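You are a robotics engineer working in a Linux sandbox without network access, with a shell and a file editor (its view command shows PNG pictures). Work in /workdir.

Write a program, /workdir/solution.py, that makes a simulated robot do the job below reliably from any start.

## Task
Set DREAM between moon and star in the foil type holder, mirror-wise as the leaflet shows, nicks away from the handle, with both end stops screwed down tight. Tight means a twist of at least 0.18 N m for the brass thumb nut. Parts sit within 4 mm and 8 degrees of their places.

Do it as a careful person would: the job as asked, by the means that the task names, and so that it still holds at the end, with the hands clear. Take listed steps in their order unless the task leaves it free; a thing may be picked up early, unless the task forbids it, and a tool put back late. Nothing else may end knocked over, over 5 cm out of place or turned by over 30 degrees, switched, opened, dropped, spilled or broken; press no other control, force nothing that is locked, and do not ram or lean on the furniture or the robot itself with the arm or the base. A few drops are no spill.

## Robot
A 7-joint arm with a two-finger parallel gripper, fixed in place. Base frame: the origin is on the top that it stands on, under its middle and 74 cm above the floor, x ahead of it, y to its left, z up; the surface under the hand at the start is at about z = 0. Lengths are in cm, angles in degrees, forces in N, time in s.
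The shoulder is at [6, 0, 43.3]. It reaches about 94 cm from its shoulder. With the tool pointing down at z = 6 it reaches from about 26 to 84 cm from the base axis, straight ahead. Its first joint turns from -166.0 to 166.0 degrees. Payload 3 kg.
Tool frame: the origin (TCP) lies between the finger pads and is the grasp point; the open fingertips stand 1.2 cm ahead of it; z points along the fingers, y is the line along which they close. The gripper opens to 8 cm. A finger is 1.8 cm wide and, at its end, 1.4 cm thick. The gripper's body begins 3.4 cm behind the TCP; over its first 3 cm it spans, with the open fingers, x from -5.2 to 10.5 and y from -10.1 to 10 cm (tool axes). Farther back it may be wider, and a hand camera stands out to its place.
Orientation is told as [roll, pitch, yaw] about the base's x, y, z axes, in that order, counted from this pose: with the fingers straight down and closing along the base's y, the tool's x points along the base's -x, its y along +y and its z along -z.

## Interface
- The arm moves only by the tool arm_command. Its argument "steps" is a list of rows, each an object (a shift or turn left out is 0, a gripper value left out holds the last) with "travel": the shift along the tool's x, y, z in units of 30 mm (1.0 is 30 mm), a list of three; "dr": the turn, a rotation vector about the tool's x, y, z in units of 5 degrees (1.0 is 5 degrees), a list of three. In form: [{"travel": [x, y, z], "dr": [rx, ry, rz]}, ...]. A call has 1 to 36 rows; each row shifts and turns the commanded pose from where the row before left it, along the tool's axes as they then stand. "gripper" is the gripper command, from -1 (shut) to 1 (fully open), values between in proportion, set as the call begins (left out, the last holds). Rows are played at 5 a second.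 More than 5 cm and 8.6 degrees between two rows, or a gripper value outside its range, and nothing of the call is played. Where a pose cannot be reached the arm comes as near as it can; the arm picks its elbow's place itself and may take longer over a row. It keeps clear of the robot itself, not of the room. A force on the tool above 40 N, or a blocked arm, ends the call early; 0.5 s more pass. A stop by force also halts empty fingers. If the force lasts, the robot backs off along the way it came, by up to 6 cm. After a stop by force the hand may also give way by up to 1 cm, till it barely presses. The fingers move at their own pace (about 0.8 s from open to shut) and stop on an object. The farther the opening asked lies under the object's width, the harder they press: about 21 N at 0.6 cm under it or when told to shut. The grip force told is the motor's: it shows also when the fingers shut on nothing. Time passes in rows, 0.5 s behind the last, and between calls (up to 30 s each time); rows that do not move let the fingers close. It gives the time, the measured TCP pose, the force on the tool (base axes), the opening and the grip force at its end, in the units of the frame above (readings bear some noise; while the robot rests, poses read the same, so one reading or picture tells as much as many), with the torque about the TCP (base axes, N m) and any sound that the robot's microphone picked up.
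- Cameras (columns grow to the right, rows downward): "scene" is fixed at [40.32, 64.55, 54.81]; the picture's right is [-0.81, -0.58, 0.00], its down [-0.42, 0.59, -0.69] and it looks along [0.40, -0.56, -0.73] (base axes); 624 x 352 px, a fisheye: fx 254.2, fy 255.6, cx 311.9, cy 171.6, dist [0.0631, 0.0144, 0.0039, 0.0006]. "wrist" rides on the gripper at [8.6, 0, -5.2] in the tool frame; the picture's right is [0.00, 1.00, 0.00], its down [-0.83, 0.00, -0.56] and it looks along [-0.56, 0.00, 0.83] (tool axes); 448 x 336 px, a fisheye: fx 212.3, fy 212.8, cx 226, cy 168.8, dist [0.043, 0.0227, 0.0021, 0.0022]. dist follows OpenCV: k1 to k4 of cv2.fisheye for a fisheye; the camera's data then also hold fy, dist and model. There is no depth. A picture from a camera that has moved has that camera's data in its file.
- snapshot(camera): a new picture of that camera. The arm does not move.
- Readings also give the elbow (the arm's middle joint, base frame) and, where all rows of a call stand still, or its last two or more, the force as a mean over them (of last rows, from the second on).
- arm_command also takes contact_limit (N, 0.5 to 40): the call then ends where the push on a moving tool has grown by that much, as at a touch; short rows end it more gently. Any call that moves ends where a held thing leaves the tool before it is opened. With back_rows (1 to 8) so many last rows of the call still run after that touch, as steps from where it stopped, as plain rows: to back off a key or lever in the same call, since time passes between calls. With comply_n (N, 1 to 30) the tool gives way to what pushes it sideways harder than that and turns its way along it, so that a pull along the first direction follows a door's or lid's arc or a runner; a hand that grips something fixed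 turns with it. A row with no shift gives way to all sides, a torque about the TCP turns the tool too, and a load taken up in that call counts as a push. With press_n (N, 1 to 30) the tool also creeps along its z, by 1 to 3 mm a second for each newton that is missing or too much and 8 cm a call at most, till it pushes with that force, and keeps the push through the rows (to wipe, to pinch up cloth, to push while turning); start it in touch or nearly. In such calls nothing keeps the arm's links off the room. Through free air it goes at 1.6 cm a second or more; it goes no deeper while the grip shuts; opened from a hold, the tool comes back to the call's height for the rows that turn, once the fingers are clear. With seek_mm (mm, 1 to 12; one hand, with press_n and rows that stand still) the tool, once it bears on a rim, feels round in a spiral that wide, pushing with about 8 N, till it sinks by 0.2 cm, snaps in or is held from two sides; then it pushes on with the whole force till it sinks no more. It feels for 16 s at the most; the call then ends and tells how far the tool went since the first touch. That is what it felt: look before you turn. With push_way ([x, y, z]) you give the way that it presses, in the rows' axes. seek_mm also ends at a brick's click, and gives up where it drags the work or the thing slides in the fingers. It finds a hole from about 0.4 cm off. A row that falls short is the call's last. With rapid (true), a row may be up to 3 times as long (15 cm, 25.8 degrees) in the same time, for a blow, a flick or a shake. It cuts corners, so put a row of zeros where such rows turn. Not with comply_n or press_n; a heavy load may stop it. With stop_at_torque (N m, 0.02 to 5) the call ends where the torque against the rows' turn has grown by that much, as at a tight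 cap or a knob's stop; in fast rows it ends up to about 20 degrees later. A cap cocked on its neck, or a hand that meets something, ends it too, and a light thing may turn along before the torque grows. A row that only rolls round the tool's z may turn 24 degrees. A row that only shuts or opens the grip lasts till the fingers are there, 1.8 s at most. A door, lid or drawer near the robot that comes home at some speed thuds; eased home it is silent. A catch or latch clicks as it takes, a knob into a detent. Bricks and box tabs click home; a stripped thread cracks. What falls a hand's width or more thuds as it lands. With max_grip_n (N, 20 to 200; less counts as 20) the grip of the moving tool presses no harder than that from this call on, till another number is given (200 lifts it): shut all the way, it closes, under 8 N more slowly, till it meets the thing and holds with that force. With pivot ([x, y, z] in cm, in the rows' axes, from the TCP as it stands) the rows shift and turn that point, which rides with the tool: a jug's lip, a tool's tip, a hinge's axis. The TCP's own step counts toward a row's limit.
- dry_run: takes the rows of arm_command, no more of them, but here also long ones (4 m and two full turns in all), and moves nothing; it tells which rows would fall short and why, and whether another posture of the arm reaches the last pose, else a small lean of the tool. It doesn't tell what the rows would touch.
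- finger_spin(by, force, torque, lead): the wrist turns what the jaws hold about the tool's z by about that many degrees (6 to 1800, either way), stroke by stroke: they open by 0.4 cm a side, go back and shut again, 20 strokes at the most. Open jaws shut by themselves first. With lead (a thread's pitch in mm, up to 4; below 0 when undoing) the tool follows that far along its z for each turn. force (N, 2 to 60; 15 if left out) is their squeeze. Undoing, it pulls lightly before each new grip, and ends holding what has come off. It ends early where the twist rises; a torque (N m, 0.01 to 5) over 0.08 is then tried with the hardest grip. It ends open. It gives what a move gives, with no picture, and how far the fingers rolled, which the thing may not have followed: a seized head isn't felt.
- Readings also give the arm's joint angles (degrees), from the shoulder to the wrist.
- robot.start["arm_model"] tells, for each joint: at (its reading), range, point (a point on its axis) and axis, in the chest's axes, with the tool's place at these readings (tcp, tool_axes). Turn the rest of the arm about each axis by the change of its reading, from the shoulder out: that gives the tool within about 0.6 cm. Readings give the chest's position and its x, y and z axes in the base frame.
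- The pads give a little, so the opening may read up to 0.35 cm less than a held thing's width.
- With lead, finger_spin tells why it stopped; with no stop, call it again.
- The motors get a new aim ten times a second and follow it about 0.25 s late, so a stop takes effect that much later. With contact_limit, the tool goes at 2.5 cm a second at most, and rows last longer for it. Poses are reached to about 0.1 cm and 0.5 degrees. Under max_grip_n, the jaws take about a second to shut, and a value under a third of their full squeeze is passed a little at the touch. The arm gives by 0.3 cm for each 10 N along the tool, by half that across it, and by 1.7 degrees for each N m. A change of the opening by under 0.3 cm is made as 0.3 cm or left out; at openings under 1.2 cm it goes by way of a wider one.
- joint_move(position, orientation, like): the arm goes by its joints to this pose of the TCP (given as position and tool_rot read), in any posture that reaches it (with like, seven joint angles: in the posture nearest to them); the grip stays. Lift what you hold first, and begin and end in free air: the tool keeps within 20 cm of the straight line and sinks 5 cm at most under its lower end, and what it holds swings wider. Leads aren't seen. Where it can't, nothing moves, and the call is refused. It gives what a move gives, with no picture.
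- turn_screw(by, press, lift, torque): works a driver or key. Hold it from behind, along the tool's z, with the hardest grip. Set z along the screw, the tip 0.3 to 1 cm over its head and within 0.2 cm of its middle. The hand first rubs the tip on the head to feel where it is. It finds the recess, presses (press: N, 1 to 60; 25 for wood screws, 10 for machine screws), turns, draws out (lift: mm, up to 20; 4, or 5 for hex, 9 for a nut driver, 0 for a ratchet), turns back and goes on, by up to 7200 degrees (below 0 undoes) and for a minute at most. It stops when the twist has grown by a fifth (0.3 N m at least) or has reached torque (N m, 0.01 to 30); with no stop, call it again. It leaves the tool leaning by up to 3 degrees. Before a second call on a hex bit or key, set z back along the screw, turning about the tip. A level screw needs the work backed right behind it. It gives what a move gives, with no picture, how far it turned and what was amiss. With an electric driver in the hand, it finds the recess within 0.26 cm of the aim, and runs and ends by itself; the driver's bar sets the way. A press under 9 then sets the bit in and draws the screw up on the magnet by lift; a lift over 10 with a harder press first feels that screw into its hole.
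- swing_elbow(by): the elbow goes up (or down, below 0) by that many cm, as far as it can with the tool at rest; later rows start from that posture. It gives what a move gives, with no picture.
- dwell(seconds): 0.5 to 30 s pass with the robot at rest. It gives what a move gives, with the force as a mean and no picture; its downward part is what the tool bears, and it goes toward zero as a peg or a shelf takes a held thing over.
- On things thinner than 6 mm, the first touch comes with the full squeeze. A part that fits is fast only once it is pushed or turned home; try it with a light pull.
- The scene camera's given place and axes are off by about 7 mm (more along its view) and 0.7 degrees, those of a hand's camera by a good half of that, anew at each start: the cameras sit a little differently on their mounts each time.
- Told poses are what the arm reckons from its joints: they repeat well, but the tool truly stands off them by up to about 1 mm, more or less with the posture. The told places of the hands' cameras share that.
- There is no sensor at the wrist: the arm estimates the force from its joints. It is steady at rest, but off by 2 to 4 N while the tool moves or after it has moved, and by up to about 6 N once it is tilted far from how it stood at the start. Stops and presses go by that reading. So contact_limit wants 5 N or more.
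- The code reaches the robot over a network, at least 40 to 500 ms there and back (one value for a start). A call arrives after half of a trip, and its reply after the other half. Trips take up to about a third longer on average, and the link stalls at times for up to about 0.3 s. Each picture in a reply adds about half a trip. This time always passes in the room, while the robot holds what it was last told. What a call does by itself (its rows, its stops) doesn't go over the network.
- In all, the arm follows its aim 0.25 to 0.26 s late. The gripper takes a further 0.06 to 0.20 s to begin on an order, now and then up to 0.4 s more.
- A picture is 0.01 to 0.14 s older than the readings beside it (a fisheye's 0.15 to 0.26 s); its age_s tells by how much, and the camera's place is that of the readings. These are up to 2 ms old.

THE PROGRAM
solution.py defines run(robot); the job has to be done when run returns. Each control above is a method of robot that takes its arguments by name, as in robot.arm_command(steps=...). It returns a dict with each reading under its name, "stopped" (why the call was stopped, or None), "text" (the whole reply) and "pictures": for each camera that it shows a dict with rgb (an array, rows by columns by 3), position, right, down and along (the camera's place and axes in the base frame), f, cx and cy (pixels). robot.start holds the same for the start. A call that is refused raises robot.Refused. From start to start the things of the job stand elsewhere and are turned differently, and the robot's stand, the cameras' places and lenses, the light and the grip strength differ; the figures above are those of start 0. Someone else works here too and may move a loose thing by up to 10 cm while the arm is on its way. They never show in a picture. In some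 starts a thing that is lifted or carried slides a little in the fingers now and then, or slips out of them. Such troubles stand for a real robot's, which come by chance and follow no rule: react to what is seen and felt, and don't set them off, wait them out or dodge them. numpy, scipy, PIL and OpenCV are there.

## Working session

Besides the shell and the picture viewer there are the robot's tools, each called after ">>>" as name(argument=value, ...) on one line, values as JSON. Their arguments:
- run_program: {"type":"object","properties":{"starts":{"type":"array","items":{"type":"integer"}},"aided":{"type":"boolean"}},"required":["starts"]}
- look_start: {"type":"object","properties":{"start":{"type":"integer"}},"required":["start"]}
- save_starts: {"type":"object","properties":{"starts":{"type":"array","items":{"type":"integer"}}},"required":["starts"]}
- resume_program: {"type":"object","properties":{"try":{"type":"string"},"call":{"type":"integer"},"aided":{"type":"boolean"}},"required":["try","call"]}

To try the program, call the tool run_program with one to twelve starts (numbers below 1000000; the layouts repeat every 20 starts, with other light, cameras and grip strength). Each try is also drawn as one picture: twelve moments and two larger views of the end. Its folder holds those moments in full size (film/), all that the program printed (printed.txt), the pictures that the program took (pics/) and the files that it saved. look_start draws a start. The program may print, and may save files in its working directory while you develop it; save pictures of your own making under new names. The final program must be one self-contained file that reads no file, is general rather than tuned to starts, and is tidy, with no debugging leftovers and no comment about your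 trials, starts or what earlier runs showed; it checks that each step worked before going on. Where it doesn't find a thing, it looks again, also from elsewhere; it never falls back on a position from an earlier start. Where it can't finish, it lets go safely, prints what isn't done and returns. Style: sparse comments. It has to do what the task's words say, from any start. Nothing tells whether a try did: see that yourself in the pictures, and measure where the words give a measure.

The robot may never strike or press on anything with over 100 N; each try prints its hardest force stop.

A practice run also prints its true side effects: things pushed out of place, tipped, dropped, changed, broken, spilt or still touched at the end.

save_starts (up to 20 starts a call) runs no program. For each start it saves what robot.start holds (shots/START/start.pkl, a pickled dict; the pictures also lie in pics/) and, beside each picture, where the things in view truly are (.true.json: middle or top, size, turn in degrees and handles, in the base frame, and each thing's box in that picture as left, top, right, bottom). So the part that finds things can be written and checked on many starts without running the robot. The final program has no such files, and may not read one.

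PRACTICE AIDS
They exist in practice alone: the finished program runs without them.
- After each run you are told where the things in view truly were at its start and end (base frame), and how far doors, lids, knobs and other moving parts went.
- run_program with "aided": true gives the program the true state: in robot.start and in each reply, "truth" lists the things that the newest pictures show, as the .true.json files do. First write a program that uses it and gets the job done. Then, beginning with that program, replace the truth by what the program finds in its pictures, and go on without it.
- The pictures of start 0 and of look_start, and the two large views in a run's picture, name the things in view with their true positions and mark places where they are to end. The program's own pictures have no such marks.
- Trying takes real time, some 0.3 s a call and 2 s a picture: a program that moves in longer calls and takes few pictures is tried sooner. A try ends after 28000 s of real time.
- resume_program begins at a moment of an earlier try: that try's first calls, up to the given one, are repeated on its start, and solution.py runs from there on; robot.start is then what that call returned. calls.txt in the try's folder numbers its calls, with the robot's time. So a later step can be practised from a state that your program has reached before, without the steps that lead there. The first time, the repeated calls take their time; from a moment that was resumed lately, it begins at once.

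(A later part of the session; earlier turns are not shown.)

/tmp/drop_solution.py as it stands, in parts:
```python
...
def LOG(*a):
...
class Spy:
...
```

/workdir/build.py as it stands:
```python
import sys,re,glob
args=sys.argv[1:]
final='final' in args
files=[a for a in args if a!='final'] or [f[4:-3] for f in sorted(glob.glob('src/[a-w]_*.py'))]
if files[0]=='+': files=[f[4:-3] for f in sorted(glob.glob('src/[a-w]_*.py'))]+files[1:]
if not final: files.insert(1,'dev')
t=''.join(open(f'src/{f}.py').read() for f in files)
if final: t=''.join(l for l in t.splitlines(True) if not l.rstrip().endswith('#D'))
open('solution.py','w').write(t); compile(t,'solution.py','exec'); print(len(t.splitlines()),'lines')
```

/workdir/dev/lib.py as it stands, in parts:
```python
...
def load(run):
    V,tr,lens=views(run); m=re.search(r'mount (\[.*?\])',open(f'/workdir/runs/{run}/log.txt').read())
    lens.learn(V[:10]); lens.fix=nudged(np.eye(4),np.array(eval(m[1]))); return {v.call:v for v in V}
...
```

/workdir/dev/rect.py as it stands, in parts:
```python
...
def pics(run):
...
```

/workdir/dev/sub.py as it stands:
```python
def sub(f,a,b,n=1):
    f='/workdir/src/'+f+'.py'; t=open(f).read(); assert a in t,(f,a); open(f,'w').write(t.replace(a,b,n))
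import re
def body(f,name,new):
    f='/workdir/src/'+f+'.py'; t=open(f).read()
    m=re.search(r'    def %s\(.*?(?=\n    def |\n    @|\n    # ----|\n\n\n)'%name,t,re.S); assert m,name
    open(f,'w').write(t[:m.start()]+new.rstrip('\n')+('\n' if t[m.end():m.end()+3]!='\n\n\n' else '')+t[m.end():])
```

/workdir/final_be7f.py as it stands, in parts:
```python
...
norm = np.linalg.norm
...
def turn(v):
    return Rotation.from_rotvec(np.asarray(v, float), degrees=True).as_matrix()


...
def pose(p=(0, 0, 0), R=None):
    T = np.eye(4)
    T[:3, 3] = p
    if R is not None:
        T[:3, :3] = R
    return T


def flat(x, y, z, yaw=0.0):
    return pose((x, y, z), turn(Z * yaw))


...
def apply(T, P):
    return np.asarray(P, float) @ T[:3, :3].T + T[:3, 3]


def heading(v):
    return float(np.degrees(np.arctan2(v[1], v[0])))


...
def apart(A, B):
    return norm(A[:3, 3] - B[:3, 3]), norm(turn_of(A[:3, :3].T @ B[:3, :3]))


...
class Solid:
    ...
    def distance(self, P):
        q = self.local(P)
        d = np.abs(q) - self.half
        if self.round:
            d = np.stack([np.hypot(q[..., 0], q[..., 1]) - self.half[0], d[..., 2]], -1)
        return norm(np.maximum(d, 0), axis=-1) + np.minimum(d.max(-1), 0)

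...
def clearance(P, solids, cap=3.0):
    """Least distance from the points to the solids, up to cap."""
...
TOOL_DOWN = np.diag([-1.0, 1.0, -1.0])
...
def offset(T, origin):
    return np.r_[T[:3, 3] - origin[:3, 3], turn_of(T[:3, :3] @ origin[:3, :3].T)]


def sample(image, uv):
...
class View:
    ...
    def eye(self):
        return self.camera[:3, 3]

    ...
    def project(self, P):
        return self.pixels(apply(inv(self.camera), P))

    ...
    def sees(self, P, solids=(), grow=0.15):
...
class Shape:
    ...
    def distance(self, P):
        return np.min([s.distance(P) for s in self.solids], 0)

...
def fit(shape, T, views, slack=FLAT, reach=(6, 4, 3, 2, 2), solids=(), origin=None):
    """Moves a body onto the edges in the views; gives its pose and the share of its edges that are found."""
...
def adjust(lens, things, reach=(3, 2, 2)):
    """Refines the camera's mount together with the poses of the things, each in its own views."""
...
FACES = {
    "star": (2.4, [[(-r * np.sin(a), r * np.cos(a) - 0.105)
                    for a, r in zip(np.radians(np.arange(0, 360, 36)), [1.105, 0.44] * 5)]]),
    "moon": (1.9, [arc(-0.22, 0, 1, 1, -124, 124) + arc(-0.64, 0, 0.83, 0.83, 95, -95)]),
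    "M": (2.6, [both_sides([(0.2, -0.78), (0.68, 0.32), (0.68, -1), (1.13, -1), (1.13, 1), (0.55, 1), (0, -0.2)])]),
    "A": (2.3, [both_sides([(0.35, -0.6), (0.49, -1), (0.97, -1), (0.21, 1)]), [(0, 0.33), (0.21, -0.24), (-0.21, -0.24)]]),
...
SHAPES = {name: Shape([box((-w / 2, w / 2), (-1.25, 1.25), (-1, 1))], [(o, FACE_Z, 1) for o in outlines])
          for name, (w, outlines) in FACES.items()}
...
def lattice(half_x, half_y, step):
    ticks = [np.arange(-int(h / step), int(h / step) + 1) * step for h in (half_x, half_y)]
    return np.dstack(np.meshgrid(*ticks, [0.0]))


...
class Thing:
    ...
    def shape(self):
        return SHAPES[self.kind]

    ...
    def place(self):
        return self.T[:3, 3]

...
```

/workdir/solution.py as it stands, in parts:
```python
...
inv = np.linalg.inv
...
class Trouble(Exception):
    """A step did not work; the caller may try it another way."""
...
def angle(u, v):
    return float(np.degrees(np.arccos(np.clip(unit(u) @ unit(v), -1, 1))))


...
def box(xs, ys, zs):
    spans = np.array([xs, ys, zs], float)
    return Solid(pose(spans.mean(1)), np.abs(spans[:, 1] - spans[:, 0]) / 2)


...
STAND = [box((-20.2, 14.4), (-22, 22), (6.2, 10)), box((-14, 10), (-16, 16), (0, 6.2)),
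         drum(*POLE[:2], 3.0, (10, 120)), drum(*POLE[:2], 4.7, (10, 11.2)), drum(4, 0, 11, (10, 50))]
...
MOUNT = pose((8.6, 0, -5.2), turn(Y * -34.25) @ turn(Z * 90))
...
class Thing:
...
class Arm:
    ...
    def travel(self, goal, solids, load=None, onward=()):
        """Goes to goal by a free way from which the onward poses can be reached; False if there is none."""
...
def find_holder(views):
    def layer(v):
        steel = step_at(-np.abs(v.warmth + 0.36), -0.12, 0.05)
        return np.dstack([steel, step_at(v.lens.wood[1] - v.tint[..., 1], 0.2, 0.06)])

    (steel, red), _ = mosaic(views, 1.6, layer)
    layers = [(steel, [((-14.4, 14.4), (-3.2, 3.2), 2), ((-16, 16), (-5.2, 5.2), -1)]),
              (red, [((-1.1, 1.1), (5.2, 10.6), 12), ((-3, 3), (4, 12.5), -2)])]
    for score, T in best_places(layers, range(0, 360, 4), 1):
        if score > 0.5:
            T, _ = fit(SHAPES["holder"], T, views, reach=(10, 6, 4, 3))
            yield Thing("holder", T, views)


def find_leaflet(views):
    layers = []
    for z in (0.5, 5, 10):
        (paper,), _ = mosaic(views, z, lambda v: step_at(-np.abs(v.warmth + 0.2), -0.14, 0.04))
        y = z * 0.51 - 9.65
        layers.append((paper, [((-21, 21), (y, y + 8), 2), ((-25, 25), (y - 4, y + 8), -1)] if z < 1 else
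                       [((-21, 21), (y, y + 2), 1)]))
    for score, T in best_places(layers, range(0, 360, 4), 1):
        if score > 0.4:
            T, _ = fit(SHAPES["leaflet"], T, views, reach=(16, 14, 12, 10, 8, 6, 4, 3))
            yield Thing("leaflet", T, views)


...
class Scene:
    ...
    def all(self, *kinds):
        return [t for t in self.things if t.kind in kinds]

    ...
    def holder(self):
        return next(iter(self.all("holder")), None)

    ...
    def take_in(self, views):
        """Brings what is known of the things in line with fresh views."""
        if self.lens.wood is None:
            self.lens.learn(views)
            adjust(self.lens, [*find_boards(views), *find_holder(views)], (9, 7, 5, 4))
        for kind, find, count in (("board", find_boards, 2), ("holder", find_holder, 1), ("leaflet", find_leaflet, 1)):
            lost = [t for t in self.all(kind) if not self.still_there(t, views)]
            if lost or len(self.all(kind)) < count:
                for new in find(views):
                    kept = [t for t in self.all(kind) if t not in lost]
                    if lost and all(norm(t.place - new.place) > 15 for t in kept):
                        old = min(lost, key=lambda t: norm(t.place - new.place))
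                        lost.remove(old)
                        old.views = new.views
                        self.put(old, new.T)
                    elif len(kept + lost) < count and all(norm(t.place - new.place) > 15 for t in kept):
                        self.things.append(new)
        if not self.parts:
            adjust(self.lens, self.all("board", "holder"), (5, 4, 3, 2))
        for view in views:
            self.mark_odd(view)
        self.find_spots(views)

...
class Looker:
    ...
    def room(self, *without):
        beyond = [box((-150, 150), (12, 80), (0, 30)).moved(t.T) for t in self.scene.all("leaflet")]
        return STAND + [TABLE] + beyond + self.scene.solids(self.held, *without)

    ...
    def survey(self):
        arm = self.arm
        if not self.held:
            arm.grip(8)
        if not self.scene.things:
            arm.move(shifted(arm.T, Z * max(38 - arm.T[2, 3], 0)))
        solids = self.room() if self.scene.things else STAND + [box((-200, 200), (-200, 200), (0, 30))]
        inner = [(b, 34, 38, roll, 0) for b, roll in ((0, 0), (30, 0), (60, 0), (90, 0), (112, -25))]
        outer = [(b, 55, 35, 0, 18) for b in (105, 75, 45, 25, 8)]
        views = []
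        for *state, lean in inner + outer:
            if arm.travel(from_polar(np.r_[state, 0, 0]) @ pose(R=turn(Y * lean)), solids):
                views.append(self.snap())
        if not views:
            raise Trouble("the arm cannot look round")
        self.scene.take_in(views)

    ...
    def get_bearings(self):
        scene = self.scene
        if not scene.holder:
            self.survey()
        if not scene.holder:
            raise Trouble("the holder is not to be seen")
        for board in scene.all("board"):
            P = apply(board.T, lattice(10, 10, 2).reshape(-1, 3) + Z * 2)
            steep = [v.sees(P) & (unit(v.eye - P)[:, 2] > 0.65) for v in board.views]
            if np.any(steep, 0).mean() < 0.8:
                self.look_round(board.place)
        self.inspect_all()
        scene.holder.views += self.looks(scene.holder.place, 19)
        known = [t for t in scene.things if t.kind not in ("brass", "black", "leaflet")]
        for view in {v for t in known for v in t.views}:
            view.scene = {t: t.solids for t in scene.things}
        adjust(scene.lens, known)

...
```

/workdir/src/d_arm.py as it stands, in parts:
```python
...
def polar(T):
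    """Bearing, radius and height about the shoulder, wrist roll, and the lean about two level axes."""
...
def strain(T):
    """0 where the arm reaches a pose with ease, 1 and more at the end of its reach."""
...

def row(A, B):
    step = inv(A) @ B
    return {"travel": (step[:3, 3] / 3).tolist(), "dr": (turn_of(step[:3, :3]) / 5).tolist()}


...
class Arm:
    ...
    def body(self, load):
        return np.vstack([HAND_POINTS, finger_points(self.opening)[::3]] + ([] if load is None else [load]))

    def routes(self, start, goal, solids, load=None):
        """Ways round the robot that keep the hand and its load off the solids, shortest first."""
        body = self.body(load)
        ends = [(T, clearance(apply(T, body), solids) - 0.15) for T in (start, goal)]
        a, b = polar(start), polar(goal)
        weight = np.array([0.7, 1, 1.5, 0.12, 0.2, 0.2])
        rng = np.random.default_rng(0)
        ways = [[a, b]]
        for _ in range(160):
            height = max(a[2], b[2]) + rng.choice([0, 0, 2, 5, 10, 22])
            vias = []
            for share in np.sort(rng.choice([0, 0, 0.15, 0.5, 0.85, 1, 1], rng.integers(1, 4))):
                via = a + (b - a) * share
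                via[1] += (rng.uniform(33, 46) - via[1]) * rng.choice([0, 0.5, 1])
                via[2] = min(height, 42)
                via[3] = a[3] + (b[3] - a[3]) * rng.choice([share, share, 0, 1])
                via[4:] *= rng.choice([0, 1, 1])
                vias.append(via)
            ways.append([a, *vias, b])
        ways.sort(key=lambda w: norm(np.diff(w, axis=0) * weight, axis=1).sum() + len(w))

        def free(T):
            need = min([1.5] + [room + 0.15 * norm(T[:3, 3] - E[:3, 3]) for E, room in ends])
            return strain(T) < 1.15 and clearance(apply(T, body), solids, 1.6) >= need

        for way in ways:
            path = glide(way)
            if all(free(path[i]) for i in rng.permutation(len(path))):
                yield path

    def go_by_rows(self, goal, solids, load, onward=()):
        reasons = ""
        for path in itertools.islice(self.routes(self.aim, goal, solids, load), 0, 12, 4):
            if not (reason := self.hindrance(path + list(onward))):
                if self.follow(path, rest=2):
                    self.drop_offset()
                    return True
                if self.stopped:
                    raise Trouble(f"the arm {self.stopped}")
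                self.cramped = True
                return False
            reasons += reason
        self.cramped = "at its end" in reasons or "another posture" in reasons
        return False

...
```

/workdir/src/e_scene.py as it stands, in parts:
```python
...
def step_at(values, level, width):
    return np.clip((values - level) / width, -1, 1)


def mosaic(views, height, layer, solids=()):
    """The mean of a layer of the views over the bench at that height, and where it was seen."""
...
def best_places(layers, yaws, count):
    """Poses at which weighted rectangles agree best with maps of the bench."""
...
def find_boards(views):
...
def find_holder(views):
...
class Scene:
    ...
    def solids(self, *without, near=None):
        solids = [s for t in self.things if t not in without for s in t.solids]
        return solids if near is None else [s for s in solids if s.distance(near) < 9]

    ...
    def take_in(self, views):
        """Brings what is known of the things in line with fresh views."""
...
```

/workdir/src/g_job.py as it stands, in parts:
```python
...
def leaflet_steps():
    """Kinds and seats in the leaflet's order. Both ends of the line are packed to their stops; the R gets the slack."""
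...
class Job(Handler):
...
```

```bash
cd /workdir/dev && cat > leaf.py <<'EOF'
import sys; A=sys.argv[1:]; sys.argv=sys.argv[:1]
exec(open('/workdir/dev/rect.py').read())
TR={}
for blk in open('/workdir/tab.txt').read().split('== ')[1:]:
    n=int(blk.split()[0])
    for name in('leaflet','holder'):
        m=re.search(r'type %s\s+\((.*?)\) \[.*?\] (\S+)'%name,blk)
        if m: TR[n,name]=flat(*eval(m[1])[:2],0,float(m[2]))
RUNS=sorted(os.path.basename(r) for p in('026','027','028','031','032','034','037','038') for r in glob.glob(f'/workdir/runs/{p}_*'))
def survey(run):
    ks,get,lens=pics(run); views=[get(n) for n in ks[1:11]]
    adjust(lens,[*find_boards(views),*find_holder(views)],(9,7,5,4))
    return views
def old(views):
    layers = []
    for z in (0.5, 5, 10):
        (paper,), _ = mosaic(views, z, lambda v: step_at(-np.abs(v.warmth + 0.2), -0.14, 0.04))
        y = z * 0.51 - 9.65
        layers.append((paper, [((-21, 21), (y, y + 8), 2), ((-25, 25), (y - 4, y + 8), -1)] if z < 1 else [((-21, 21), (y, y + 2), 1)]))
    return next(best_places(layers, range(0, 360, 4), 1))
if A and A[0] in '01':
  for run in RUNS[int(A[0])::2]:
    views=survey(run); L=TR.get((int(run.split('start')[1])%20,'leaflet'))
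    s,T=old(views)
    if L is None: print(run,'%.2f'%s,'notruth'); continue
    P=apply(L,np.array([(x,z*.577-9.5,z) for x in np.arange(-19,19,1.) for z in np.arange(1,14,1.)]))
    t=np.vstack([sample(v.tint,v.project(P[v.sees(P)])) for v in views if v.sees(P).any()])-views[0].lens.wood
    print(run[-3:],'%.2f'%s,'err %.1f'%apart(T,L)[0],np.median(t,0).round(2),views[0].lens.wood.round(2),flush=True)
EOF
(OMP_NUM_THREADS=1 python3 leaf.py 0 > /tmp/l0 2>&1 & OMP_NUM_THREADS=1 python3 leaf.py 1 > /tmp/l1 2>&1; wait); sort -k2 -n /tmp/l0 /tmp/l1 | awk 'NR<=12 || NR%10==0'; grep -c notruth /tmp/l0 /tmp/l1
```

```text
145 0.59 err 1.7 [-0.17 -0.04 -0.29] [0.59 0.04 4.98]
154 0.60 err 0.8 [-0.15 -0.03 -0.29] [0.39 0.06 4.99]
245 0.60 err 1.6 [-0.14 -0.03 -0.35] [0.39 0.05 5.15]
254 0.60 err 0.6 [-0.16 -0.04 -0.05] [0.48 0.05 5.34]
223 0.62 err 0.7 [-0.14 -0.02 -0.24] [0.4  0.04 5.02]
243 0.63 err 0.7 [-0.14 -0.03 -0.2 ] [0.45 0.05 5.19]
034_start249 0.64 notruth
165 0.64 err 1.6 [-0.17 -0.04 -0.27] [0.52 0.04 5.02]
203 0.64 err 0.2 [-0.14 -0.03 -0.23] [0.52 0.03 5.26]
214 0.64 err 0.6 [-0.18 -0.05 -0.38] [0.6  0.05 5.11]
234 0.64 err 0.6 [-0.17 -0.03 -0.2 ] [0.41 0.03 4.74]
241 0.64 err 0.5 [-0.2  -0.04 -0.35] [0.56 0.07 5.23]
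028_start211 0.67 notruth
213 0.70 err 1.1 [-0.18 -0.04 -0.19] [0.42 0.06 4.77]
028_start219 0.72 notruth
026_start142 0.74 notruth
027_start209 0.76 notruth
257 0.81 err 0.5 [-0.24 -0.03 -0.2 ] [0.47 0.04 5.1 ]
/tmp/l0:12
/tmp/l1:11
```

```bash
cd /workdir/dev && grep -h "263" /tmp/l0 /tmp/l1; cat /tmp/l0 /tmp/l1 | wc -l; cat /tmp/l0 /tmp/l1 | awk '$3=="err" && $4>2'; cat > t263.py <<'EOF'
exec(open('/workdir/dev/leaf.py').read())
ks,get,lens=pics('038_start263'); print(ks)
sc=Scene(); views=[get(n) for n in ks[1:11]]
for v in views: v.lens=sc.lens; v.scene={}
sc.take_in(views)
for t in sc.things: print(t.kind,t.place.round(1),round(heading(t.T[:3,0])))
print(offset(sc.lens.fix,np.eye(4)).round(2))
for n in ks[11:]:
    v=get(n); print(n,v.tool[:3,3].round(1),polar(v.tool).round(), 'eye',v.eye.round(1))
EOF
python3 t263.py
```

```text
263 0.67 err 41.5 [-0.14 -0.03 -0.37] [0.45 0.02 5.07]
70
263 0.67 err 41.5 [-0.14 -0.03 -0.37] [0.45 0.02 5.07]
[0, 6, 9, 12, 16, 19, 23, 26, 30, 33, 36, 40, 44, 48, 52, 58, 65, 69]
board [58.3 31.2 -0. ] 0
board [-3.9 30.7 -0. ] 174
holder [28.1 26.1  0. ] 0
leaflet [-2.6 79.9  0. ] 0
brass [49.4 28.4  2.4] 0
brass [51.4 23.7  2.4] 0
brass [55.  30.5  2.4] 0
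brass [58.6 23.8  2.4] 0
black [-8.2 38.1  2.4] 0
brass [62.  30.4  2.4] 0
brass [44.7 24.1  1.2] 0
brass [-7.6 30.3  2.4] 0
brass [-0.6 29.6  2.4] 0
brass [-12.1  48.2   1.2] 0
brass [-4.8 23.1  2.4] 0
black [50.2 39.5  2.4] 0
brass [ 2.4 22.9  2.4] 0
brass [-11.7  23.8   2.4] 0
brass [20.5 50.   1.2] 0
brass [16.9 49.9  1.2] 0
brass [13.8 50.   1.2] 0
brass [17.9 62.7  1.2] 0
brass [18.1 52.3  1.2] 0
brass [50.4 53.5  1.2] 0
brass [15.3 52.6  1.2] 0
brass [33.3 53.7  1.2] 0
brass [41.  52.9  1.2] 0
brass [36.  63.2  1.2] 0
brass [22.8 51.9  1.2] 0
brass [43.5 64.   1.2] 0
brass [47.9 63.6  1.2] 0
brass [29.9 53.6  1.2] 0
brass [44.3 52.7  1.2] 0
brass [47.5 52.9  1.2] 0
brass [39.3 63.4  1.2] 0
brass [26.9 53.9  1.2] 0
brass [37.  53.2  1.2] 0
[ 0.13 -0.19  0.7  -0.11  0.38 -0.03]
40 [63.9 19.4  8.6] [18. 61.  9. 58. 43. 26.] eye [62.5 20.7 17.9]
44 [44.3 24.5  8. ] [ 33.  45.   8.  73. -14.  -4.] eye [37.4 30.5 10.2]
48 [55.5 35.1  8.6] [35. 61.  9. 75. 48. 13.] eye [54.2 36.4 17.8]
52 [50.  53.7  8. ] [ 51.  69.   8.  71. -14.  -5.] eye [41.4 57.  10.2]
58 [47.9 53.3  8. ] [  52.   68.    8. -168.    3.   15.] eye [55.1 59.1 10.1]
65 [44.  52.4  8.3] [ 54.  65.   8.  34.  -7. -14.] eye [35.4 49.3 10.5]
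69 [50.3 56.   7. ] [  52.   71.    7. -148.   -1.    1.] eye [58.2 58.8 11.4]
```

```bash
cd /workdir/dev && cat > leaf2.py <<'EOF'
import sys; B=sys.argv[1:]; sys.argv=sys.argv[:1]
exec(open('/workdir/dev/leaf.py').read())
def printed(T,views):
    P=apply(T@SHAPES['leaflet'].solids[0].T@pose(R=turn(X*90)),lattice(20,14,0.5))
    F=[]
    for v in views:
        seen=v.sees(P.reshape(-1,3)).reshape(P.shape[:2])
        light=np.float32(sample(v.tint[...,2],v.project(P)))
        F.append(np.clip(cv2.GaussianBlur(light,(0,0),1.5)-cv2.GaussianBlur(light,(0,0),5),-.3,.3)*seen)
    F=np.array(F); n=(F!=0).sum(0)
    return ((F.sum(0)**2-(F**2).sum(0))/np.maximum(n*(n-1),2)).mean()*100
for run in RUNS[int(B[0])::2]:
    views=survey(run); layers=[]
    for z in (0.5, 5, 10):
        (paper,), _ = mosaic(views, z, lambda v: step_at(-np.abs(v.warmth + 0.2), -0.14, 0.04))
        y = z * 0.51 - 9.65
        layers.append((paper, [((-21, 21), (y, y + 8), 2), ((-25, 25), (y - 4, y + 8), -1)] if z < 1 else [((-21, 21), (y, y + 2), 1)]))
    H=next(find_holder(views)).T
    for s,T in best_places(layers, range(0, 360, 4), 4):
        T,f=fit(SHAPES["leaflet"], T, views, reach=(16, 14, 12, 10, 8, 6, 4, 3))
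        print(run[-3:],'%.2f %.2f %.2f %.1f %.1f %.0f %.0f'%(s,f,printed(T,views),*T[:2,3],heading(T[:3,0]),norm((T-H)[:2,3])),flush=True)
EOF
(OMP_NUM_THREADS=1 python3 leaf2.py 0 > /tmp/l0 2>&1 & OMP_NUM_THREADS=1 python3 leaf2.py 1 > /tmp/l1 2>&1; wait); cat > leaf3.py <<'EOF'
import numpy as np
D=np.vstack([np.loadtxt('/tmp/l0'),np.loadtxt('/tmp/l1')])
L={0:(33,60),1:(17.1,59),2:(38.2,56.6),3:(32.1,58.2),4:(13.8,58.9),5:(-21,53.6),6:(27.1,56.9),7:(41.9,60.1),8:(36.2,60),9:(32.4,59.1),10:(21.8,59.1),11:(25.7,57.6),12:(28.7,56.6),13:(24.5,60.5),14:(29.6,58.6),15:(31.9,59),16:(34.2,58.4),17:(42.7,57.5),18:(42,60.2),19:(41,59.4)}
e=np.linalg.norm(D[:,4:6]-[L[int(n)%20] for n in D[:,0]],axis=1); ok=e<4
np.set_printoptions(suppress=True,precision=2)
print(ok.sum(),'true min',D[ok][:,[1,2,3,7]].min(0),'max',D[ok][:,[1,2,3,7]].max(0),'err',e[ok].max())
print((~ok).sum(),'false max',D[~ok][:,[1,2,3,7]].max(0))
F=np.c_[D,e][~ok]; print(F[np.argsort(-F[:,3])[:4]]); print(F[np.argsort(-F[:,1])[:4]])
EOF
python3 leaf3.py || tail -5 /tmp/l0
```

```text
70 true min [ 0.59  0.15  1.42 31.  ] max [ 0.81  0.62  2.02 36.  ] err 0.6708203932499385
210 false max [ 0.72  0.53  1.65 95.  ]
[[223.     0.4    0.36   1.65  -5.6   79.7   -0.    63.    43.4 ]
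 [154.     0.44   0.07   1.37  12.6   60.6   -8.    34.    17.12]
 [243.     0.4    0.38   1.35  -4.6   79.9    0.    63.    42.64]
 [263.     0.67   0.34   1.34  -2.6   79.9    0.    62.    40.93]]
[[ 258.      0.72    0.24   -0.01   67.    -19.6  -180.     52.     83.62]
 [ 206.      0.71    0.16   -0.03  -42.2    31.4    90.     71.     73.84]
 [ 248.      0.68    0.19   -0.04  -37.4    35.     90.     71.     77.73]
 [ 257.      0.67    0.12   -0.    -27.3    40.6    90.     72.     72.01]]
```

```bash
cd /workdir/dev && python3 - <<'EOF'
exec(open('leaf3.py').read().split('np.set_print')[0])
m=D[:,1]-0.025*np.maximum(D[:,7]-40,0)
print('worst margin',min(m[i:i+4][ok[i:i+4]].max()-m[i:i+4][~ok[i:i+4]].max() for i in range(0,len(D),4)))
exec(open('sub.py').read())
sub('e_scene','''def find_leaflet(views):
    layers = []
''','''def find_leaflet(views, holders):
    """Pale furniture has the paper's tint too, so a match counts for less the farther it is from the holder."""
    def merit(match):
        return match[0] - sum(0.025 * max(norm(match[1][:3, 3] - holder.place) - 40, 0) for holder in holders)

    layers = []
''')
sub('e_scene','''    for score, T in best_places(layers, range(0, 360, 4), 1):
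        if score > 0.4:
            T, _ = fit(SHAPES["leaflet"], T, views, reach=(16, 14, 12, 10, 8, 6, 4, 3))
            yield Thing("leaflet", T, views)
''','''    best = max(best_places(layers, range(0, 360, 4), 8), key=merit)
    if holders and merit(best) > 0.35:
        T, _ = fit(SHAPES["leaflet"], best[1], views, reach=(16, 14, 12, 10, 8, 6, 4, 3))
        yield Thing("leaflet", T, views)
''')
sub('e_scene','''        for kind, find, count in (("board", find_boards, 2), ("holder", find_holder, 1), ("leaflet", find_leaflet, 1)):
''','''        for kind, find, count in (("board", find_boards, 2), ("holder", find_holder, 1),
                                  ("leaflet", lambda seen: find_leaflet(seen, self.all("holder")), 1)):
''')
sub('g_job','''        if not scene.holder:
            self.survey()
        if not scene.holder:
            raise Trouble("the holder is not to be seen")
''','''        if not scene.all("leaflet"):
            self.survey()
        for kind in ("holder", "leaflet"):
            if not scene.all(kind):
                raise Trouble(f"the {kind} is not to be seen")
''')
sub('g_job','solids = self.room() if self.scene.things else STAND','solids = self.room() if self.scene.all("leaflet") else STAND')
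EOF
cd .. && python3 build.py && cd dev && python3 t263.py | sed -n 2,22p | awk '{printf "%s | ", $0}'; echo; python3 - <<'EOF'
import sys
exec(open('/workdir/dev/rect.py').read())
ks,get,lens=pics('038_start265')
last=None; out=[]
for n in ks:
    c=json.load(open(f'/workdir/runs/038_start265/pics/{n:03d}_wrist.json'))
    T=pose(c['position'],np.column_stack([c[k] for k in('right','down','along')]))@inv(MOUNT)
    if T[2,3]<8.6 and n>200: out.append('%d:%.0f,%.0f,%.0f/%.0f'%(n,*T[:3,3],angle(T[:3,2],-Z)))
print(len(out),' '.join(out))
EOF
```

```text
worst margin 0.15999999999999998
2247 lines
board [58.3 31.2 -0. ] 0 | board [-3.9 30.7 -0. ] 174 | holder [28.1 26.1  0. ] 0 | leaflet [32.3 58.2  0. ] 2 | brass [49.4 28.4  2.4] 0 | brass [51.4 23.7  2.4] 0 | brass [55.  30.5  2.4] 0 | brass [58.6 23.8  2.4] 0 | black [-8.2 38.1  2.4] 0 | brass [62.  30.4  2.4] 0 | brass [44.6 24.1  1.2] 0 | brass [-7.6 30.3  2.4] 0 | brass [-0.6 29.6  2.4] 0 | brass [-12.1  48.2   1.2] 0 | brass [-4.8 23.1  2.4] 0 | black [50.2 39.5  2.4] 0 | brass [ 2.4 22.9  2.4] 0 | brass [-11.7  23.8   2.4] 0 | [ 0.13 -0.19  0.7  -0.11  0.38 -0.03] | 40 [63.9 19.4  8.6] [18. 61.  9. 58. 43. 26.] eye [62.5 20.7 17.9] | 44 [44.3 24.5  8. ] [ 33.  45.   8.  73. -14.  -4.] eye [37.4 30.5 10.2] | 
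68 203:-35,11,7/1 206:-42,11,8/1 210:-35,11,3/0 217:-8,44,6/0 223:-8,44,6/0 227:-8,44,6/0 230:-1,44,7/0 234:-8,44,1/0 286:49,32,7/50 290:43,36,8/15 294:44,37,8/15 302:45,36,7/34 305:44,37,2/34 309:35,29,6/44 314:35,29,6/44 319:32,29,6/0 322:27,35,6/0 326:32,29,1/0 330:-9,34,6/0 333:-2,36,7/0 343:32,28,6/0 348:32,28,6/0 352:32,28,6/0 355:39,26,6/0 359:32,28,1/0 414:29,26,6/0 419:29,26,6/0 423:29,26,6/0 426:36,26,7/0 430:29,26,1/0 484:26,27,6/0 489:26,27,6/0 493:26,28,6/0 496:34,28,6/0 501:26,28,1/0 505:-9,34,6/0 508:-2,35,7/0 517:-11,45,6/0 522:-11,45,6/0 526:-11,45,6/0 530:-11,45,1/0 578:-11,45,6/0 583:-11,45,6/0 587:-11,45,6/0 590:-11,45,1/0 741:-12,42,8/15 745:-12,40,8/0 748:-12,44,8/15 752:-12,43,6/0 755:-12,43,2/0 759:4,49,6/0 764:4,49,6/0 811:4,49,6/0 814:4,49,2/0 818:4,49,6/0 823:4,49,6/0 881:4,49,6/0 884:4,49,2/0 888:4,49,6/0 893:4,49,6/0 950:4,49,6/0 953:4,49,2/0 957:4,49,6/0 962:4,49,6/0 1044:4,49,6/0 1047:4,49,2/0 1051:4,49,6/0 1056:4,49,6/0
```

```bash
cd /workdir && python3 - <<'EOF'
import cv2,numpy as np
ns=[234,330,359,505,590,755,811,814,823]
ims=[cv2.imread(f'/workdir/runs/038_start265/pics/{n:03d}_wrist.png')[70:310,74:374].copy() for n in ns]
for n,i in zip(ns,ims): cv2.putText(i,str(n),(5,20),0,.7,(0,255,255),2)
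cv2.imwrite('/workdir/v/a.png',np.vstack([np.hstack(ims[i:i+3]) for i in (0,3,6)]))
EOF
sed -n '/    def identify/,$p' src/e_scene.py
```

```text
    def identify(self, part):
        """Works out a part's kind and pose from its views; brass that stays unclear counts as a lump."""
        solids = self.solids(part, *self.all("black"), near=part.place)
        views = self.near_views(part, solids)
        if not views:
            return
        rated = sorted((self.rate(kind, T, views, solids) for kind, T in self.guesses(part, views)), key=lambda r: -r[0])
        _, kind, T = rated[0]
        if kind == "brass":
            known = [t.kind for t in self.things if t is not part]
            ground = T[2, 3] - 1.15
            rated = [r for r in rated if r[1] != "brass"]
            rated += [self.rate(k, resting(k, *T[:2, 3], T[:3, :3] @ R, ground), views, solids)
                      for k in LINE if k not in known for R in CUBE_TURNS]
            rated.sort(key=lambda r: -r[0])
        tilted = max((self.rate(k, T, views, solids, LOOSE) for _, k, T in rated[:4]), key=lambda r: r[0])
        leans = tilted[0] > rated[0][0] + 0.08
        merit, kind, T = tilted if leans else rated[0]

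        def differs(k, U):
            return k != kind or (angle(U[:3, 2], T[:3, 2]) if k == "nut" else apart(U, T)[1]) > 30

        rival = max([m for m, k, U in rated if differs(k, U)], default=0)
        LOG('  id', part.place, kind, merit, rival, leans, T, [round(norm(v.eye - part.place)) for v in views])  #D
        part.guess = merit, kind, T, LOOSE if leans else FLAT  #D
        part.rival = rival  #D
        close = [v.eye - part.place for v in views if norm(v.eye - part.place) < 27]
        spread = max([angle(a, b) for a in close for b in close], default=-1)
        tilt = angle(T[:3, 2], Z)
        sure = merit > max(1.25, rival + 0.1) and spread >= (0 if tilt < 3 else 35) and (tilt < 135 or len(close) > 2)
        likely = merit > 1.05 and part.looks > 3 and kind != "brass" and len(self.all(kind)) < (1 if kind in FACES else 2)
        if merit < 0.85 and part.looks:
            self.things.remove(part)
        elif sure or likely:
            part.kind, part.T, part.views, part.slack = kind, T, views, LOOSE if leans else FLAT
        elif part.looks > 4 and part.kind == "brass":
            part.kind, part.T, part.slack = "lump", pose(T[:3, 3]), LOOSE

    def confirm(self, part, views, slack):
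        """Refines a part's pose in fresh views; False if it is not there."""
        solids = self.solids(part, near=part.place)
        T, _ = fit(part.shape, part.T, views, slack, (10, 7), solids)
        merit, _, T = max((self.rate(part.kind, U, views, solids, slack) for U in (part.T, T)), key=lambda r: r[0])
        LOG('  confirm', part.kind, merit, offset(T, part.T))  #D
        dark_on_steel = part.kind == "stop" and self.holder.solids[0].distance(part.place * (1, 1, 0)) < 3
        there = merit > (0.55 if dark_on_steel else 1.0)
        if there:
            part.T = T
        return there
```

View /workdir/v/a.png

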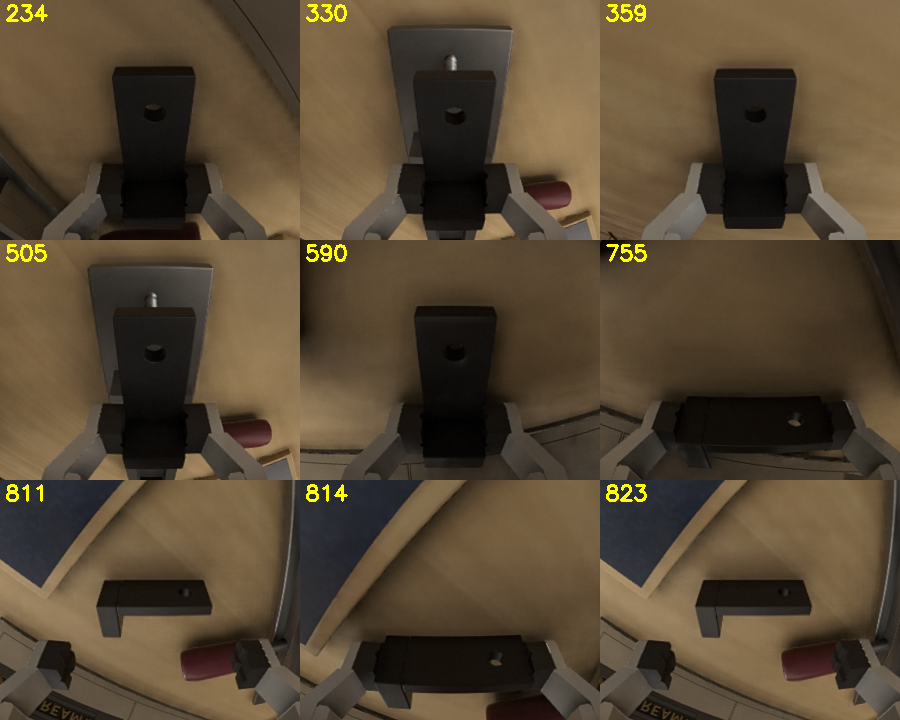

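>>> run_program(starts=[265,263])

```text
start 265: the program ran to its end; ended at 999 s after 288 calls; force stops 0; side effects: none; picture: runs/039_start265/film.png
truly, at the start (base frame, cm): foil type holder middle [-1.4, 33.9, 1.7], turned 45.0 degrees; star ornament middle [23.2, 39.1, 1.2], turned -83.0 degrees; brass letter m middle [-29.1, 9.4, 2.4], turned -128.0 degrees; brass letter a middle [20.6, 45.7, 2.4], turned 41.0 degrees; brass letter e middle [-24.5, 14.7, 2.4], turned 55.0 degrees; brass letter r middle [-26.4, 2.4, 2.4], turned 43.0 degrees; brass letter d middle [22.9, 58.0, 2.4], turned -37.0 degrees; black end stop middle [-37.0, 11.2, 2.5], turned 179.0 degrees; black end stop middle [11.6, 57.3, 2.5], turned 47.0 degrees; brass thumb nut middle [-35.4, 24.0, 1.3], turned -130.0 degrees; brass thumb nut middle [2.7, 64.6, 1.0], turned -14.0 degrees; brass letter p middle [25.4, 50.8, 2.4], turned 44.0 degrees; brass letter l middle [18.1, 52.9, 2.4], turned -130.0 degrees; second type board middle [20.0, 56.0, 0.6], turned 47.0 degrees
truly, at the end (base frame, cm): foil type holder middle [-0.9, 39.8, 1.7], turned 12.0 degrees; star ornament middle [23.2, 39.1, 1.2], turned -83.0 degrees; brass letter a middle [20.6, 45.7, 2.4], turned 41.0 degrees; brass letter d middle [22.9, 58.0, 2.4], turned -37.0 degrees; black end stop middle [-10.9, 33.7, 2.3], turned -168.0 degrees; black end stop middle [10.7, 38.4, 2.3], turned 13.0 degrees; brass thumb nut middle [22.2, 28.7, 1.0], turned -18.0 degrees; brass thumb nut middle [2.7, 64.7, 1.0], turned -12.0 degrees; brass letter l middle [18.1, 52.9, 2.4], turned -130.0 degrees; second type board middle [20.0, 56.0, 0.6], turned 47.0 degrees; foil type leaflet middle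 [-21.0, 53.6, 13.3], turned 45.0 degrees; brass letter p middle [25.4, 50.8, 2.4], turned 44.0 degrees; goose print scrunchie middle [-9.8, 101.2, 14.3], turned 44.0 degrees; orange grove print scrunchie middle [-22.9, 98.1, 14.3], turned -16.0 degrees; ten dollar note middle [-38.9, 74.2, 18.0], its own corners [[-46.8, 77.4, 18.0], [-35.7, 66.4, 18.0], [-31.1, 71.1, 18.0], [-42.1, 82.1, 18.0]], 100% lying open
Looking again: the stop slipped out of the fingers.
Not done: nut, nut, star, M, A, E, moon, D, R (there is no place to set the nut down).

start 263: the program ran to its end; ended at 1194 s after 816 calls; force stops 0; side effects: none; picture: runs/039_start263/film.png
truly, at the start (base frame, cm): foil type holder middle [28.0, 30.0, 1.7], turned 0.0 degrees; star ornament middle [44.6, 24.2, 1.2], turned 143.0 degrees; brass letter m middle [-7.6, 30.1, 2.4], turned 177.0 degrees; brass letter a middle [51.4, 23.7, 2.4], turned -6.0 degrees; brass letter e middle [-0.7, 29.4, 2.4], turned 0.0 degrees; brass letter r middle [-11.8, 23.8, 2.4], turned -12.0 degrees; brass letter d middle [61.8, 30.5, 2.4], turned -84.0 degrees; moon ornament middle [-4.8, 23.1, 2.4], turned 81.0 degrees; black end stop middle [-8.1, 38.0, 2.5], turned -6.0 degrees; black end stop middle [50.1, 40.0, 2.5], turned 127.0 degrees; brass thumb nut middle [-12.2, 48.0, 1.0], turned -141.0 degrees; brass thumb nut middle [49.3, 28.4, 2.2], turned 82.0 degrees; foil type leaflet middle [32.1, 58.2, 13.3], turned 3.0 degrees; brass letter l middle [54.8, 30.4, 2.4], turned -177.0 degrees; second type board middle [58.3, 31.3, 0.6], turned 0.0 degrees; brass letter p middle [58.4, 23.8, 2.4], turned -3.0 degrees
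truly, at the end (base frame, cm): foil type holder middle [28.1, 30.5, 1.7], turned 1.0 degrees; star ornament middle [21.5, 26.6, 3.6], turned 1.0 degrees; brass letter m middle [24.0, 26.5, 3.6], turned 1.0 degrees; brass letter a middle [26.5, 26.6, 3.6], turned 1.0 degrees; brass letter e middle [28.9, 26.6, 3.6], turned 1.0 degrees; brass letter r middle [30.9, 26.7, 3.6], turned 0.0 degrees; brass letter d middle [33.0, 26.7, 3.6], turned 1.0 degrees; moon ornament middle [35.1, 26.7, 3.6], turned 1.0 degrees; black end stop middle [17.1, 26.5, 2.3], turned -180.0 degrees; black end stop middle [39.2, 26.8, 2.3], turned 1.0 degrees; brass thumb nut middle [15.4, 26.5, 2.7], turned -117.0 degrees; brass thumb nut middle [40.9, 26.7, 2.7], turned 69.0 degrees; brass letter l middle [54.8, 30.4, 2.4], turned -177.0 degrees; brass letter k middle [2.2, 22.4, 2.4], turned -6.0 degrees; brass letter p middle [58.4, 23.8, 2.4], turned -3.0 degrees; foil type leaflet middle [32.1, 58.2, 13.3], turned 3.0 degrees
```

```bash
cd /workdir; grep -E "mount|take|set down|confirm|hold |TROUBLE|POSTURE|holder " runs/039_start265/log.txt | grep -v "thing" | cut -c1-150 | sed 's/ up \[[^]]*\]//' | awk '!/no place/ || !n++' | head -48; grep -c "  dry" runs/039_start265/log.txt; tail -32 runs/039_start265/log.txt | grep -E "^[0-9]+\|" | cut -c1-130 | head -8
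```

```text
64|26 mount [-0.12,0.16,0.69,0.02,0.18,0.02] 131.40
68|30   holder 0.67 [-0.02,-0.07,0.05,0.0,0.0,-0.2] <[1.33,31.11,0.05] yaw 45.0>
82|31   holder 0.67 [-0.23,-0.09,0.05,-0.07,0.08,0.02] <[0.38,36.1,0.05] yaw 20.8>
86|33   holder 0.67 [-0.16,-0.07,0.01,0.03,-0.09,-0.22] <[0.22,36.03,0.07] yaw 20.5>
99|34   holder 0.75 [-0.24,-0.04,0.06,-0.04,0.0,0.06] <[-0.03,35.96,0.06] yaw 12.3>
102|34 take stop <[11.61,57.22,2.5] yaw 46.9> close [-0.0,-1.0,-0.0] lean 0 [-1.9,0.0,0.2] 3.90
108|35   confirm stop 1.79 [-0.05,0.03,-0.08,0.01,-0.04,0.15]
111|35   hold 0.68 [0.02,0.01,-0.06,-0.42,0.68,-0.08]
119|36   holder 0.80 [-0.02,0.01,0.01,0.08,-0.01,-0.01] <[-0.05,35.98,0.07] yaw 12.3>
119|36   hold 0.66 [0.02,-0.02,-0.01,0.55,0.29,0.55]
141|36   holder 0.75 [-0.08,0.01,-0.04,-0.07,0.07,0.19] <[-0.13,35.99,0.03] yaw 12.4>
141|36   confirm stop 0.87 [0.08,-0.01,-0.04,-0.04,-0.02,-0.01]
156|39 take stop <[-36.9,11.33,2.55] yaw 179.3> close [0.0,1.0,0.0] lean 0 [-1.9,0.0,0.2] 3.90
162|40   confirm stop 1.77 [-0.05,-0.04,-0.08,0.01,0.01,-0.11]
165|40   hold 0.89 [-0.11,-0.0,0.0,0.22,-0.47,-0.08]
189|45 POSTURE [95.0,17.0,-4.0,137.0,-45.0,35.0,-49.0] [103.0,13.0,12.0,144.0,-62.0,31.0,-49.0] True
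198|47 take stop <[33.64,38.26,1.3] yaw 90.1> close [0.0,1.0,0.0] lean 0 [-1.9,0.0,0.2] 3.90
204|47   confirm stop 1.80 [-0.0,-0.02,-0.01,0.0,0.01,-0.08]
207|47   hold 0.76 [-0.03,-0.03,-0.04,0.1,-0.38,0.23]
211|48   holder 0.73 [0.04,-0.0,0.01,0.04,-0.03,-0.18] <[-0.09,35.99,0.04] yaw 12.3>
211|48   hold 0.80 [0.03,0.0,0.02,-0.01,-0.17,-0.02]
234|48   holder 0.80 [0.05,-0.03,-0.01,-0.03,-0.02,-0.08] <[-0.04,35.95,0.02] yaw 12.2>
234|48   confirm stop 0.88 [-0.02,0.07,-0.02,-0.02,-0.01,0.32]
238|49 take nut <[-35.33,24.04,1.28] yaw -132.9> close [-1.0,-0.0,0.0] lean -27 [-0.0,0.4,0.6] 3.96
240|49   confirm nut 1.54 [0.04,-0.11,-0.02,0.02,0.02,3.52]
243|49   hold 0.56 [0.03,0.03,-0.05,0.01,-5.2,0.05]
248|50 set down <[22.04,28.45,1.2] yaw -30.0>
249|51   hold 0.39 [-0.04,-0.03,0.02,-0.04,2.53,-0.09]
254|51   confirm nut 1.79 [0.18,0.24,-0.0,-0.0,0.0,-21.91]
256|52 take nut <[2.72,64.58,1.0] yaw -17.1> close [-0.87,0.5,0.0] lean 0 [0.0,0.0,0.85] 3.95
262|52   confirm nut 1.72 [0.0,0.04,-0.12,-0.0,0.0,-2.74]
265|53   hold 0.76 [0.22,-0.01,-0.18,-0.43,0.94,0.05]
266|94 TROUBLE there is no place to set the nut down
18
275|449 TROUBLE there is no place to set the nut down
276|449   mv 3 [2.72,64.63,6.23] [0.05,0.03,-0.05] [-0.1, 0.0, 42.6] F [0.17,-0.5,0.88] w 2.50
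276|487 TROUBLE there is no place to set the nut down
277|487   mv 3 [2.72,64.63,6.23] [0.05,0.03,-0.05] [-0.1, 0.0, 42.6] F [0.17,-0.56,0.75] w 2.50
277|524 TROUBLE there is no place to set the nut down
278|524   mv 3 [2.72,64.63,6.23] [0.05,0.03,-0.05] [-0.1, 0.0, 42.6] F [0.09,-0.77,0.71] w 2.48
278|562 TROUBLE there is no place to set the nut down
279|562   mv 3 [2.72,64.63,6.23] [0.05,0.03,-0.05] [-0.1, 0.0, 42.6] F [0.05,-0.73,0.69] w 2.48
```

```bash
cd /workdir/dev && awk -F'|' '$1>=254 && $1<=267' ../runs/039_start265/log.txt | grep -E " mv| dry" | cut -c1-120; cat > t265.py <<'EOF'
exec(open('/workdir/dev/lib.py').read())
log=open('/workdir/runs/039_start265/log.txt').read()
h=Job.__new__(Job); h.scene=sc=Scene(); h.arm=a=Arm.__new__(Arm); a.opening=2.5
for k,p,y in re.findall(r'thing (\w+) <(\[.*?\]) yaw (\S+)',log):
    if k not in('stop','nut'): sc.things.append(Thing(k,flat(*eval(p),float(y))))
p,y=re.findall(r'  holder .* <(\[.*?\]) yaw (\S+)',log)[-1]; sc.holder.T=H=flat(*eval(p),float(y))
for k,s in leaflet_steps()[:2]:
    t=Thing(k,H@s); t.seat=s; sc.things.append(t)
h.held=None
EOF
python3 - <<'EOF'
exec(open('t265.py').read())
print([(t.kind,*t.place[:2].round().tolist()) for t in sc.things if t.kind not in FACES], heading(sc.all('leaflet')[0].T[:3,0]))
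T=flat(2.72,64.63,6.23,42.6)@pose(R=TOOL_DOWN); S=h.room(); body=a.body(None)
print(polar(T).round(1),strain(T))
d=[s.distance(apply(T,body)).min() for s in S]
for i in np.argsort(d)[:3]: print(round(d[i],2),S[i].T[:3,3].round(1))
G=flat(12,38,7,60)@pose(R=TOOL_DOWN)
print(len(list(a.routes(T,G,S))))
EOF
```

```text
256|52   mv 18 [2.72,64.58,6.35] [-0.14,-0.08,-0.02] [0.0, 0.3, 43.4] F [0.08,-0.58,1.13] w 3.98
257|52   mv 1 [2.58,64.5,6.33] [0.0,0.0,-0.01] [0.0, 0.3, 43.4] F [0.13,-0.84,1.32] w 3.98 {'gripper': -0.01132685424969
260|52   mv 4 [7.67,69.31,6.83] [0.06,0.0,0.05] [0.0, 0.3, 43.0] F [-0.22,-1.4,0.67] w 3.98
262|52   mv 2 [2.58,64.5,6.33] [0.03,0.02,-0.01] [0.0, 0.1, 42.9] F [2.7,0.9,1.5] w 3.98
263|52   mv 2 [2.72,64.63,1.73] [0.07,0.04,0.04] [-0.1, 0.0, 42.6] F [0.4,-1.1,2.4] w 3.98 {'contact_limit': 9}
264|52   mv 2 [2.72,64.63,1.73] [0.06,0.03,0.05] [-0.1, 0.0, 42.6] F [0.32,-1.26,2.54] w 2.50 {'gripper': -1.0}
266|53   mv 4 [2.72,64.63,6.23] [0.04,0.0,-0.07] [-0.2, 0.0, 42.6] F [-0.4,-1.5,0.6] w 2.50
267|94   mv 3 [2.72,64.63,6.23] [0.05,0.03,-0.05] [-0.1, 0.0, 42.6] F [-0.03,-0.86,0.62] w 2.50
[('board', 20.0, 56.0), ('board', -27.0, 13.0), ('holder', -0.0, 36.0), ('leaflet', -21.0, 54.0), ('stop', 11.0, 38.0), ('stop', -11.0, 34.0)] 44.599999999999994
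[92.9 64.7  6.2 50.3  0.  -0. ] 0
1.36 [-19.7  52.8  13. ]
3.69 [-25.6  58.8  11. ]
5.03 [ 0.   0.  -2.5]
0
```

```bash
cd /workdir/dev && python3 - <<'EOF'
exec(open('sub.py').read())
t=open('../src/d_arm.py').read()
old=t[t.index('    def routes('):t.index('    def go_by_rows(')]
new='''    def routes(self, start, goal, solids, load=None):
        """Ways round the robot that keep the hand and its load off the solids: plain ones first, then with side steps."""
        body, rng = self.body(load), np.random.default_rng(0)
        ends = [(T, clearance(apply(T, body), solids) - 0.15) for T in (start, goal)]

        def free(T, berth):
            need = min([berth] + [room + 0.15 * norm(T[:3, 3] - E[:3, 3]) for E, room in ends])
            return strain(T) < 1.15 and clearance(apply(T, body), solids, 1.6) >= need

        for berth, scatter in ((1.5, 0), (np.clip(min(room for _, room in ends), 0.7, 1.5), 5)):
            for path in map(glide, detours(polar(start), polar(goal), scatter)):
                if all(free(path[i], berth) for i in rng.permutation(len(path))):
                    yield path

'''
sub('d_arm',old,new)
sub('d_arm','''def row(A, B):''','''def detours(a, b, scatter):
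    """Chains of polar states from a to b, shortest first."""
    rng, ways = np.random.default_rng(0), [[a, b]]
    for _ in range(160):
        height = max(a[2], b[2]) + rng.choice([0, 0, 2, 5, 10, 22])
        vias = []
        for share in np.sort(rng.choice([0, 0, 0.15, 0.5, 0.85, 1, 1], rng.integers(1, 4))):
            via = a + (b - a) * share
            via[1] += (rng.uniform(33, 46) - via[1]) * rng.choice([0, 0.5, 1])
            via[2] = min(height, 42)
            via[3] = a[3] + (b[3] - a[3]) * rng.choice([share, share, 0, 1])
            via[4:] *= rng.choice([0, 1, 1])
            if scatter:
                via[:2] += rng.normal(0, scatter, 2)
            vias.append(via)
        ways.append([a, *vias, b])
    return sorted(ways, key=lambda w: norm(np.diff(w, axis=0) * (0.7, 1, 1.5, 0.12, 0.2, 0.2), axis=1).sum() + len(w))


def row(A, B):''')
EOF
cd .. && python3 build.py && cd dev && python3 - <<'EOF'
exec(open('t265.py').read())
import time
T=flat(2.72,64.63,6.23,42.6)@pose(R=TOOL_DOWN); S=h.room()
for G in (flat(12,38,7,60),flat(-12,33,7,150),flat(22,28,7,120)):
    t=time.time(); print(len(list(a.routes(T,G@pose(R=TOOL_DOWN),S))),round(time.time()-t,1))
EOF
awk '$1>=185 && $1<=560 {k=substr($4,1,1); if (k!=p) {if (p!="") printf "%s%s%s ", (p=="s"? s":":""), p, (n>1?n:""); s=$1; n=0}; n++; p=k}' ../runs/038_start265/calls.txt
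```

```text
2250 lines
20 1.4
11 1.6
63 2.7
a 186:s a4 191:s d a2 195:s d a 198:s a3 202:s a d a2 d a j3 d a j d a d a j3 d a j3 d a4 d a j d a 237:s d a 240:s d a 243:s d a 246:s d a2 250:s d a 253:s d a2 257:s a2 260:s a d a 264:s a4 269:s d a2 273:s d a 276:s a3 280:s a d a 284:s d a 287:s a3 d a j d a 296:s a4 301:s d a2 305:s d a 308:s a3 312:s a d4 a j3 d a j3 d a j3 d a j3 d a j3 d a j3 d4 a 352:s a4 357:s d a2 361:s d a 364:s a3 368:s a d4 a j3 d a j3 d a j3 d a j3 d a j3 d a j3 d4 a 408:s a4 413:s d a2 417:s d a 420:s a3 424:s a d a 428:s d a 431:s a3 d a j d a 440:s a4 445:s d a2 449:s a2 452:s a d4 a j3 d a j3 d a d a j3 d a j3 d a j3 d4 a 489:s a4 494:s d a2 498:s a2 501:s a d4 a j3 d a j2 d a d a j3 d a j3 d a j3 d a2 d a j3 d a j3 d a d a j3 d a j3 d a 
```

```bash
cd /workdir && cat > src/x_stuck.py <<'EOF'


def run(robot):
    robot = Spy(robot)
    arm = Arm(robot)
    solids = STAND + [box((-200, 200), (-200, 200), (0, 0.5))] + Thing('leaflet', flat(-21, 53.6, 0, 45)).solids
    LOG(np.array(arm.reply['joint angles']), polar(arm.T))
    G = flat(-9, 34, 9, 12) @ pose(R=TOOL_DOWN)
    LOG('travel', polar(G), arm.travel(G, solids, np.array([[0, 0, 2.0]])))
    LOG(np.array(arm.reply['joint angles']))
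EOF
python3 build.py + x_stuck
```

```text
2260 lines
```

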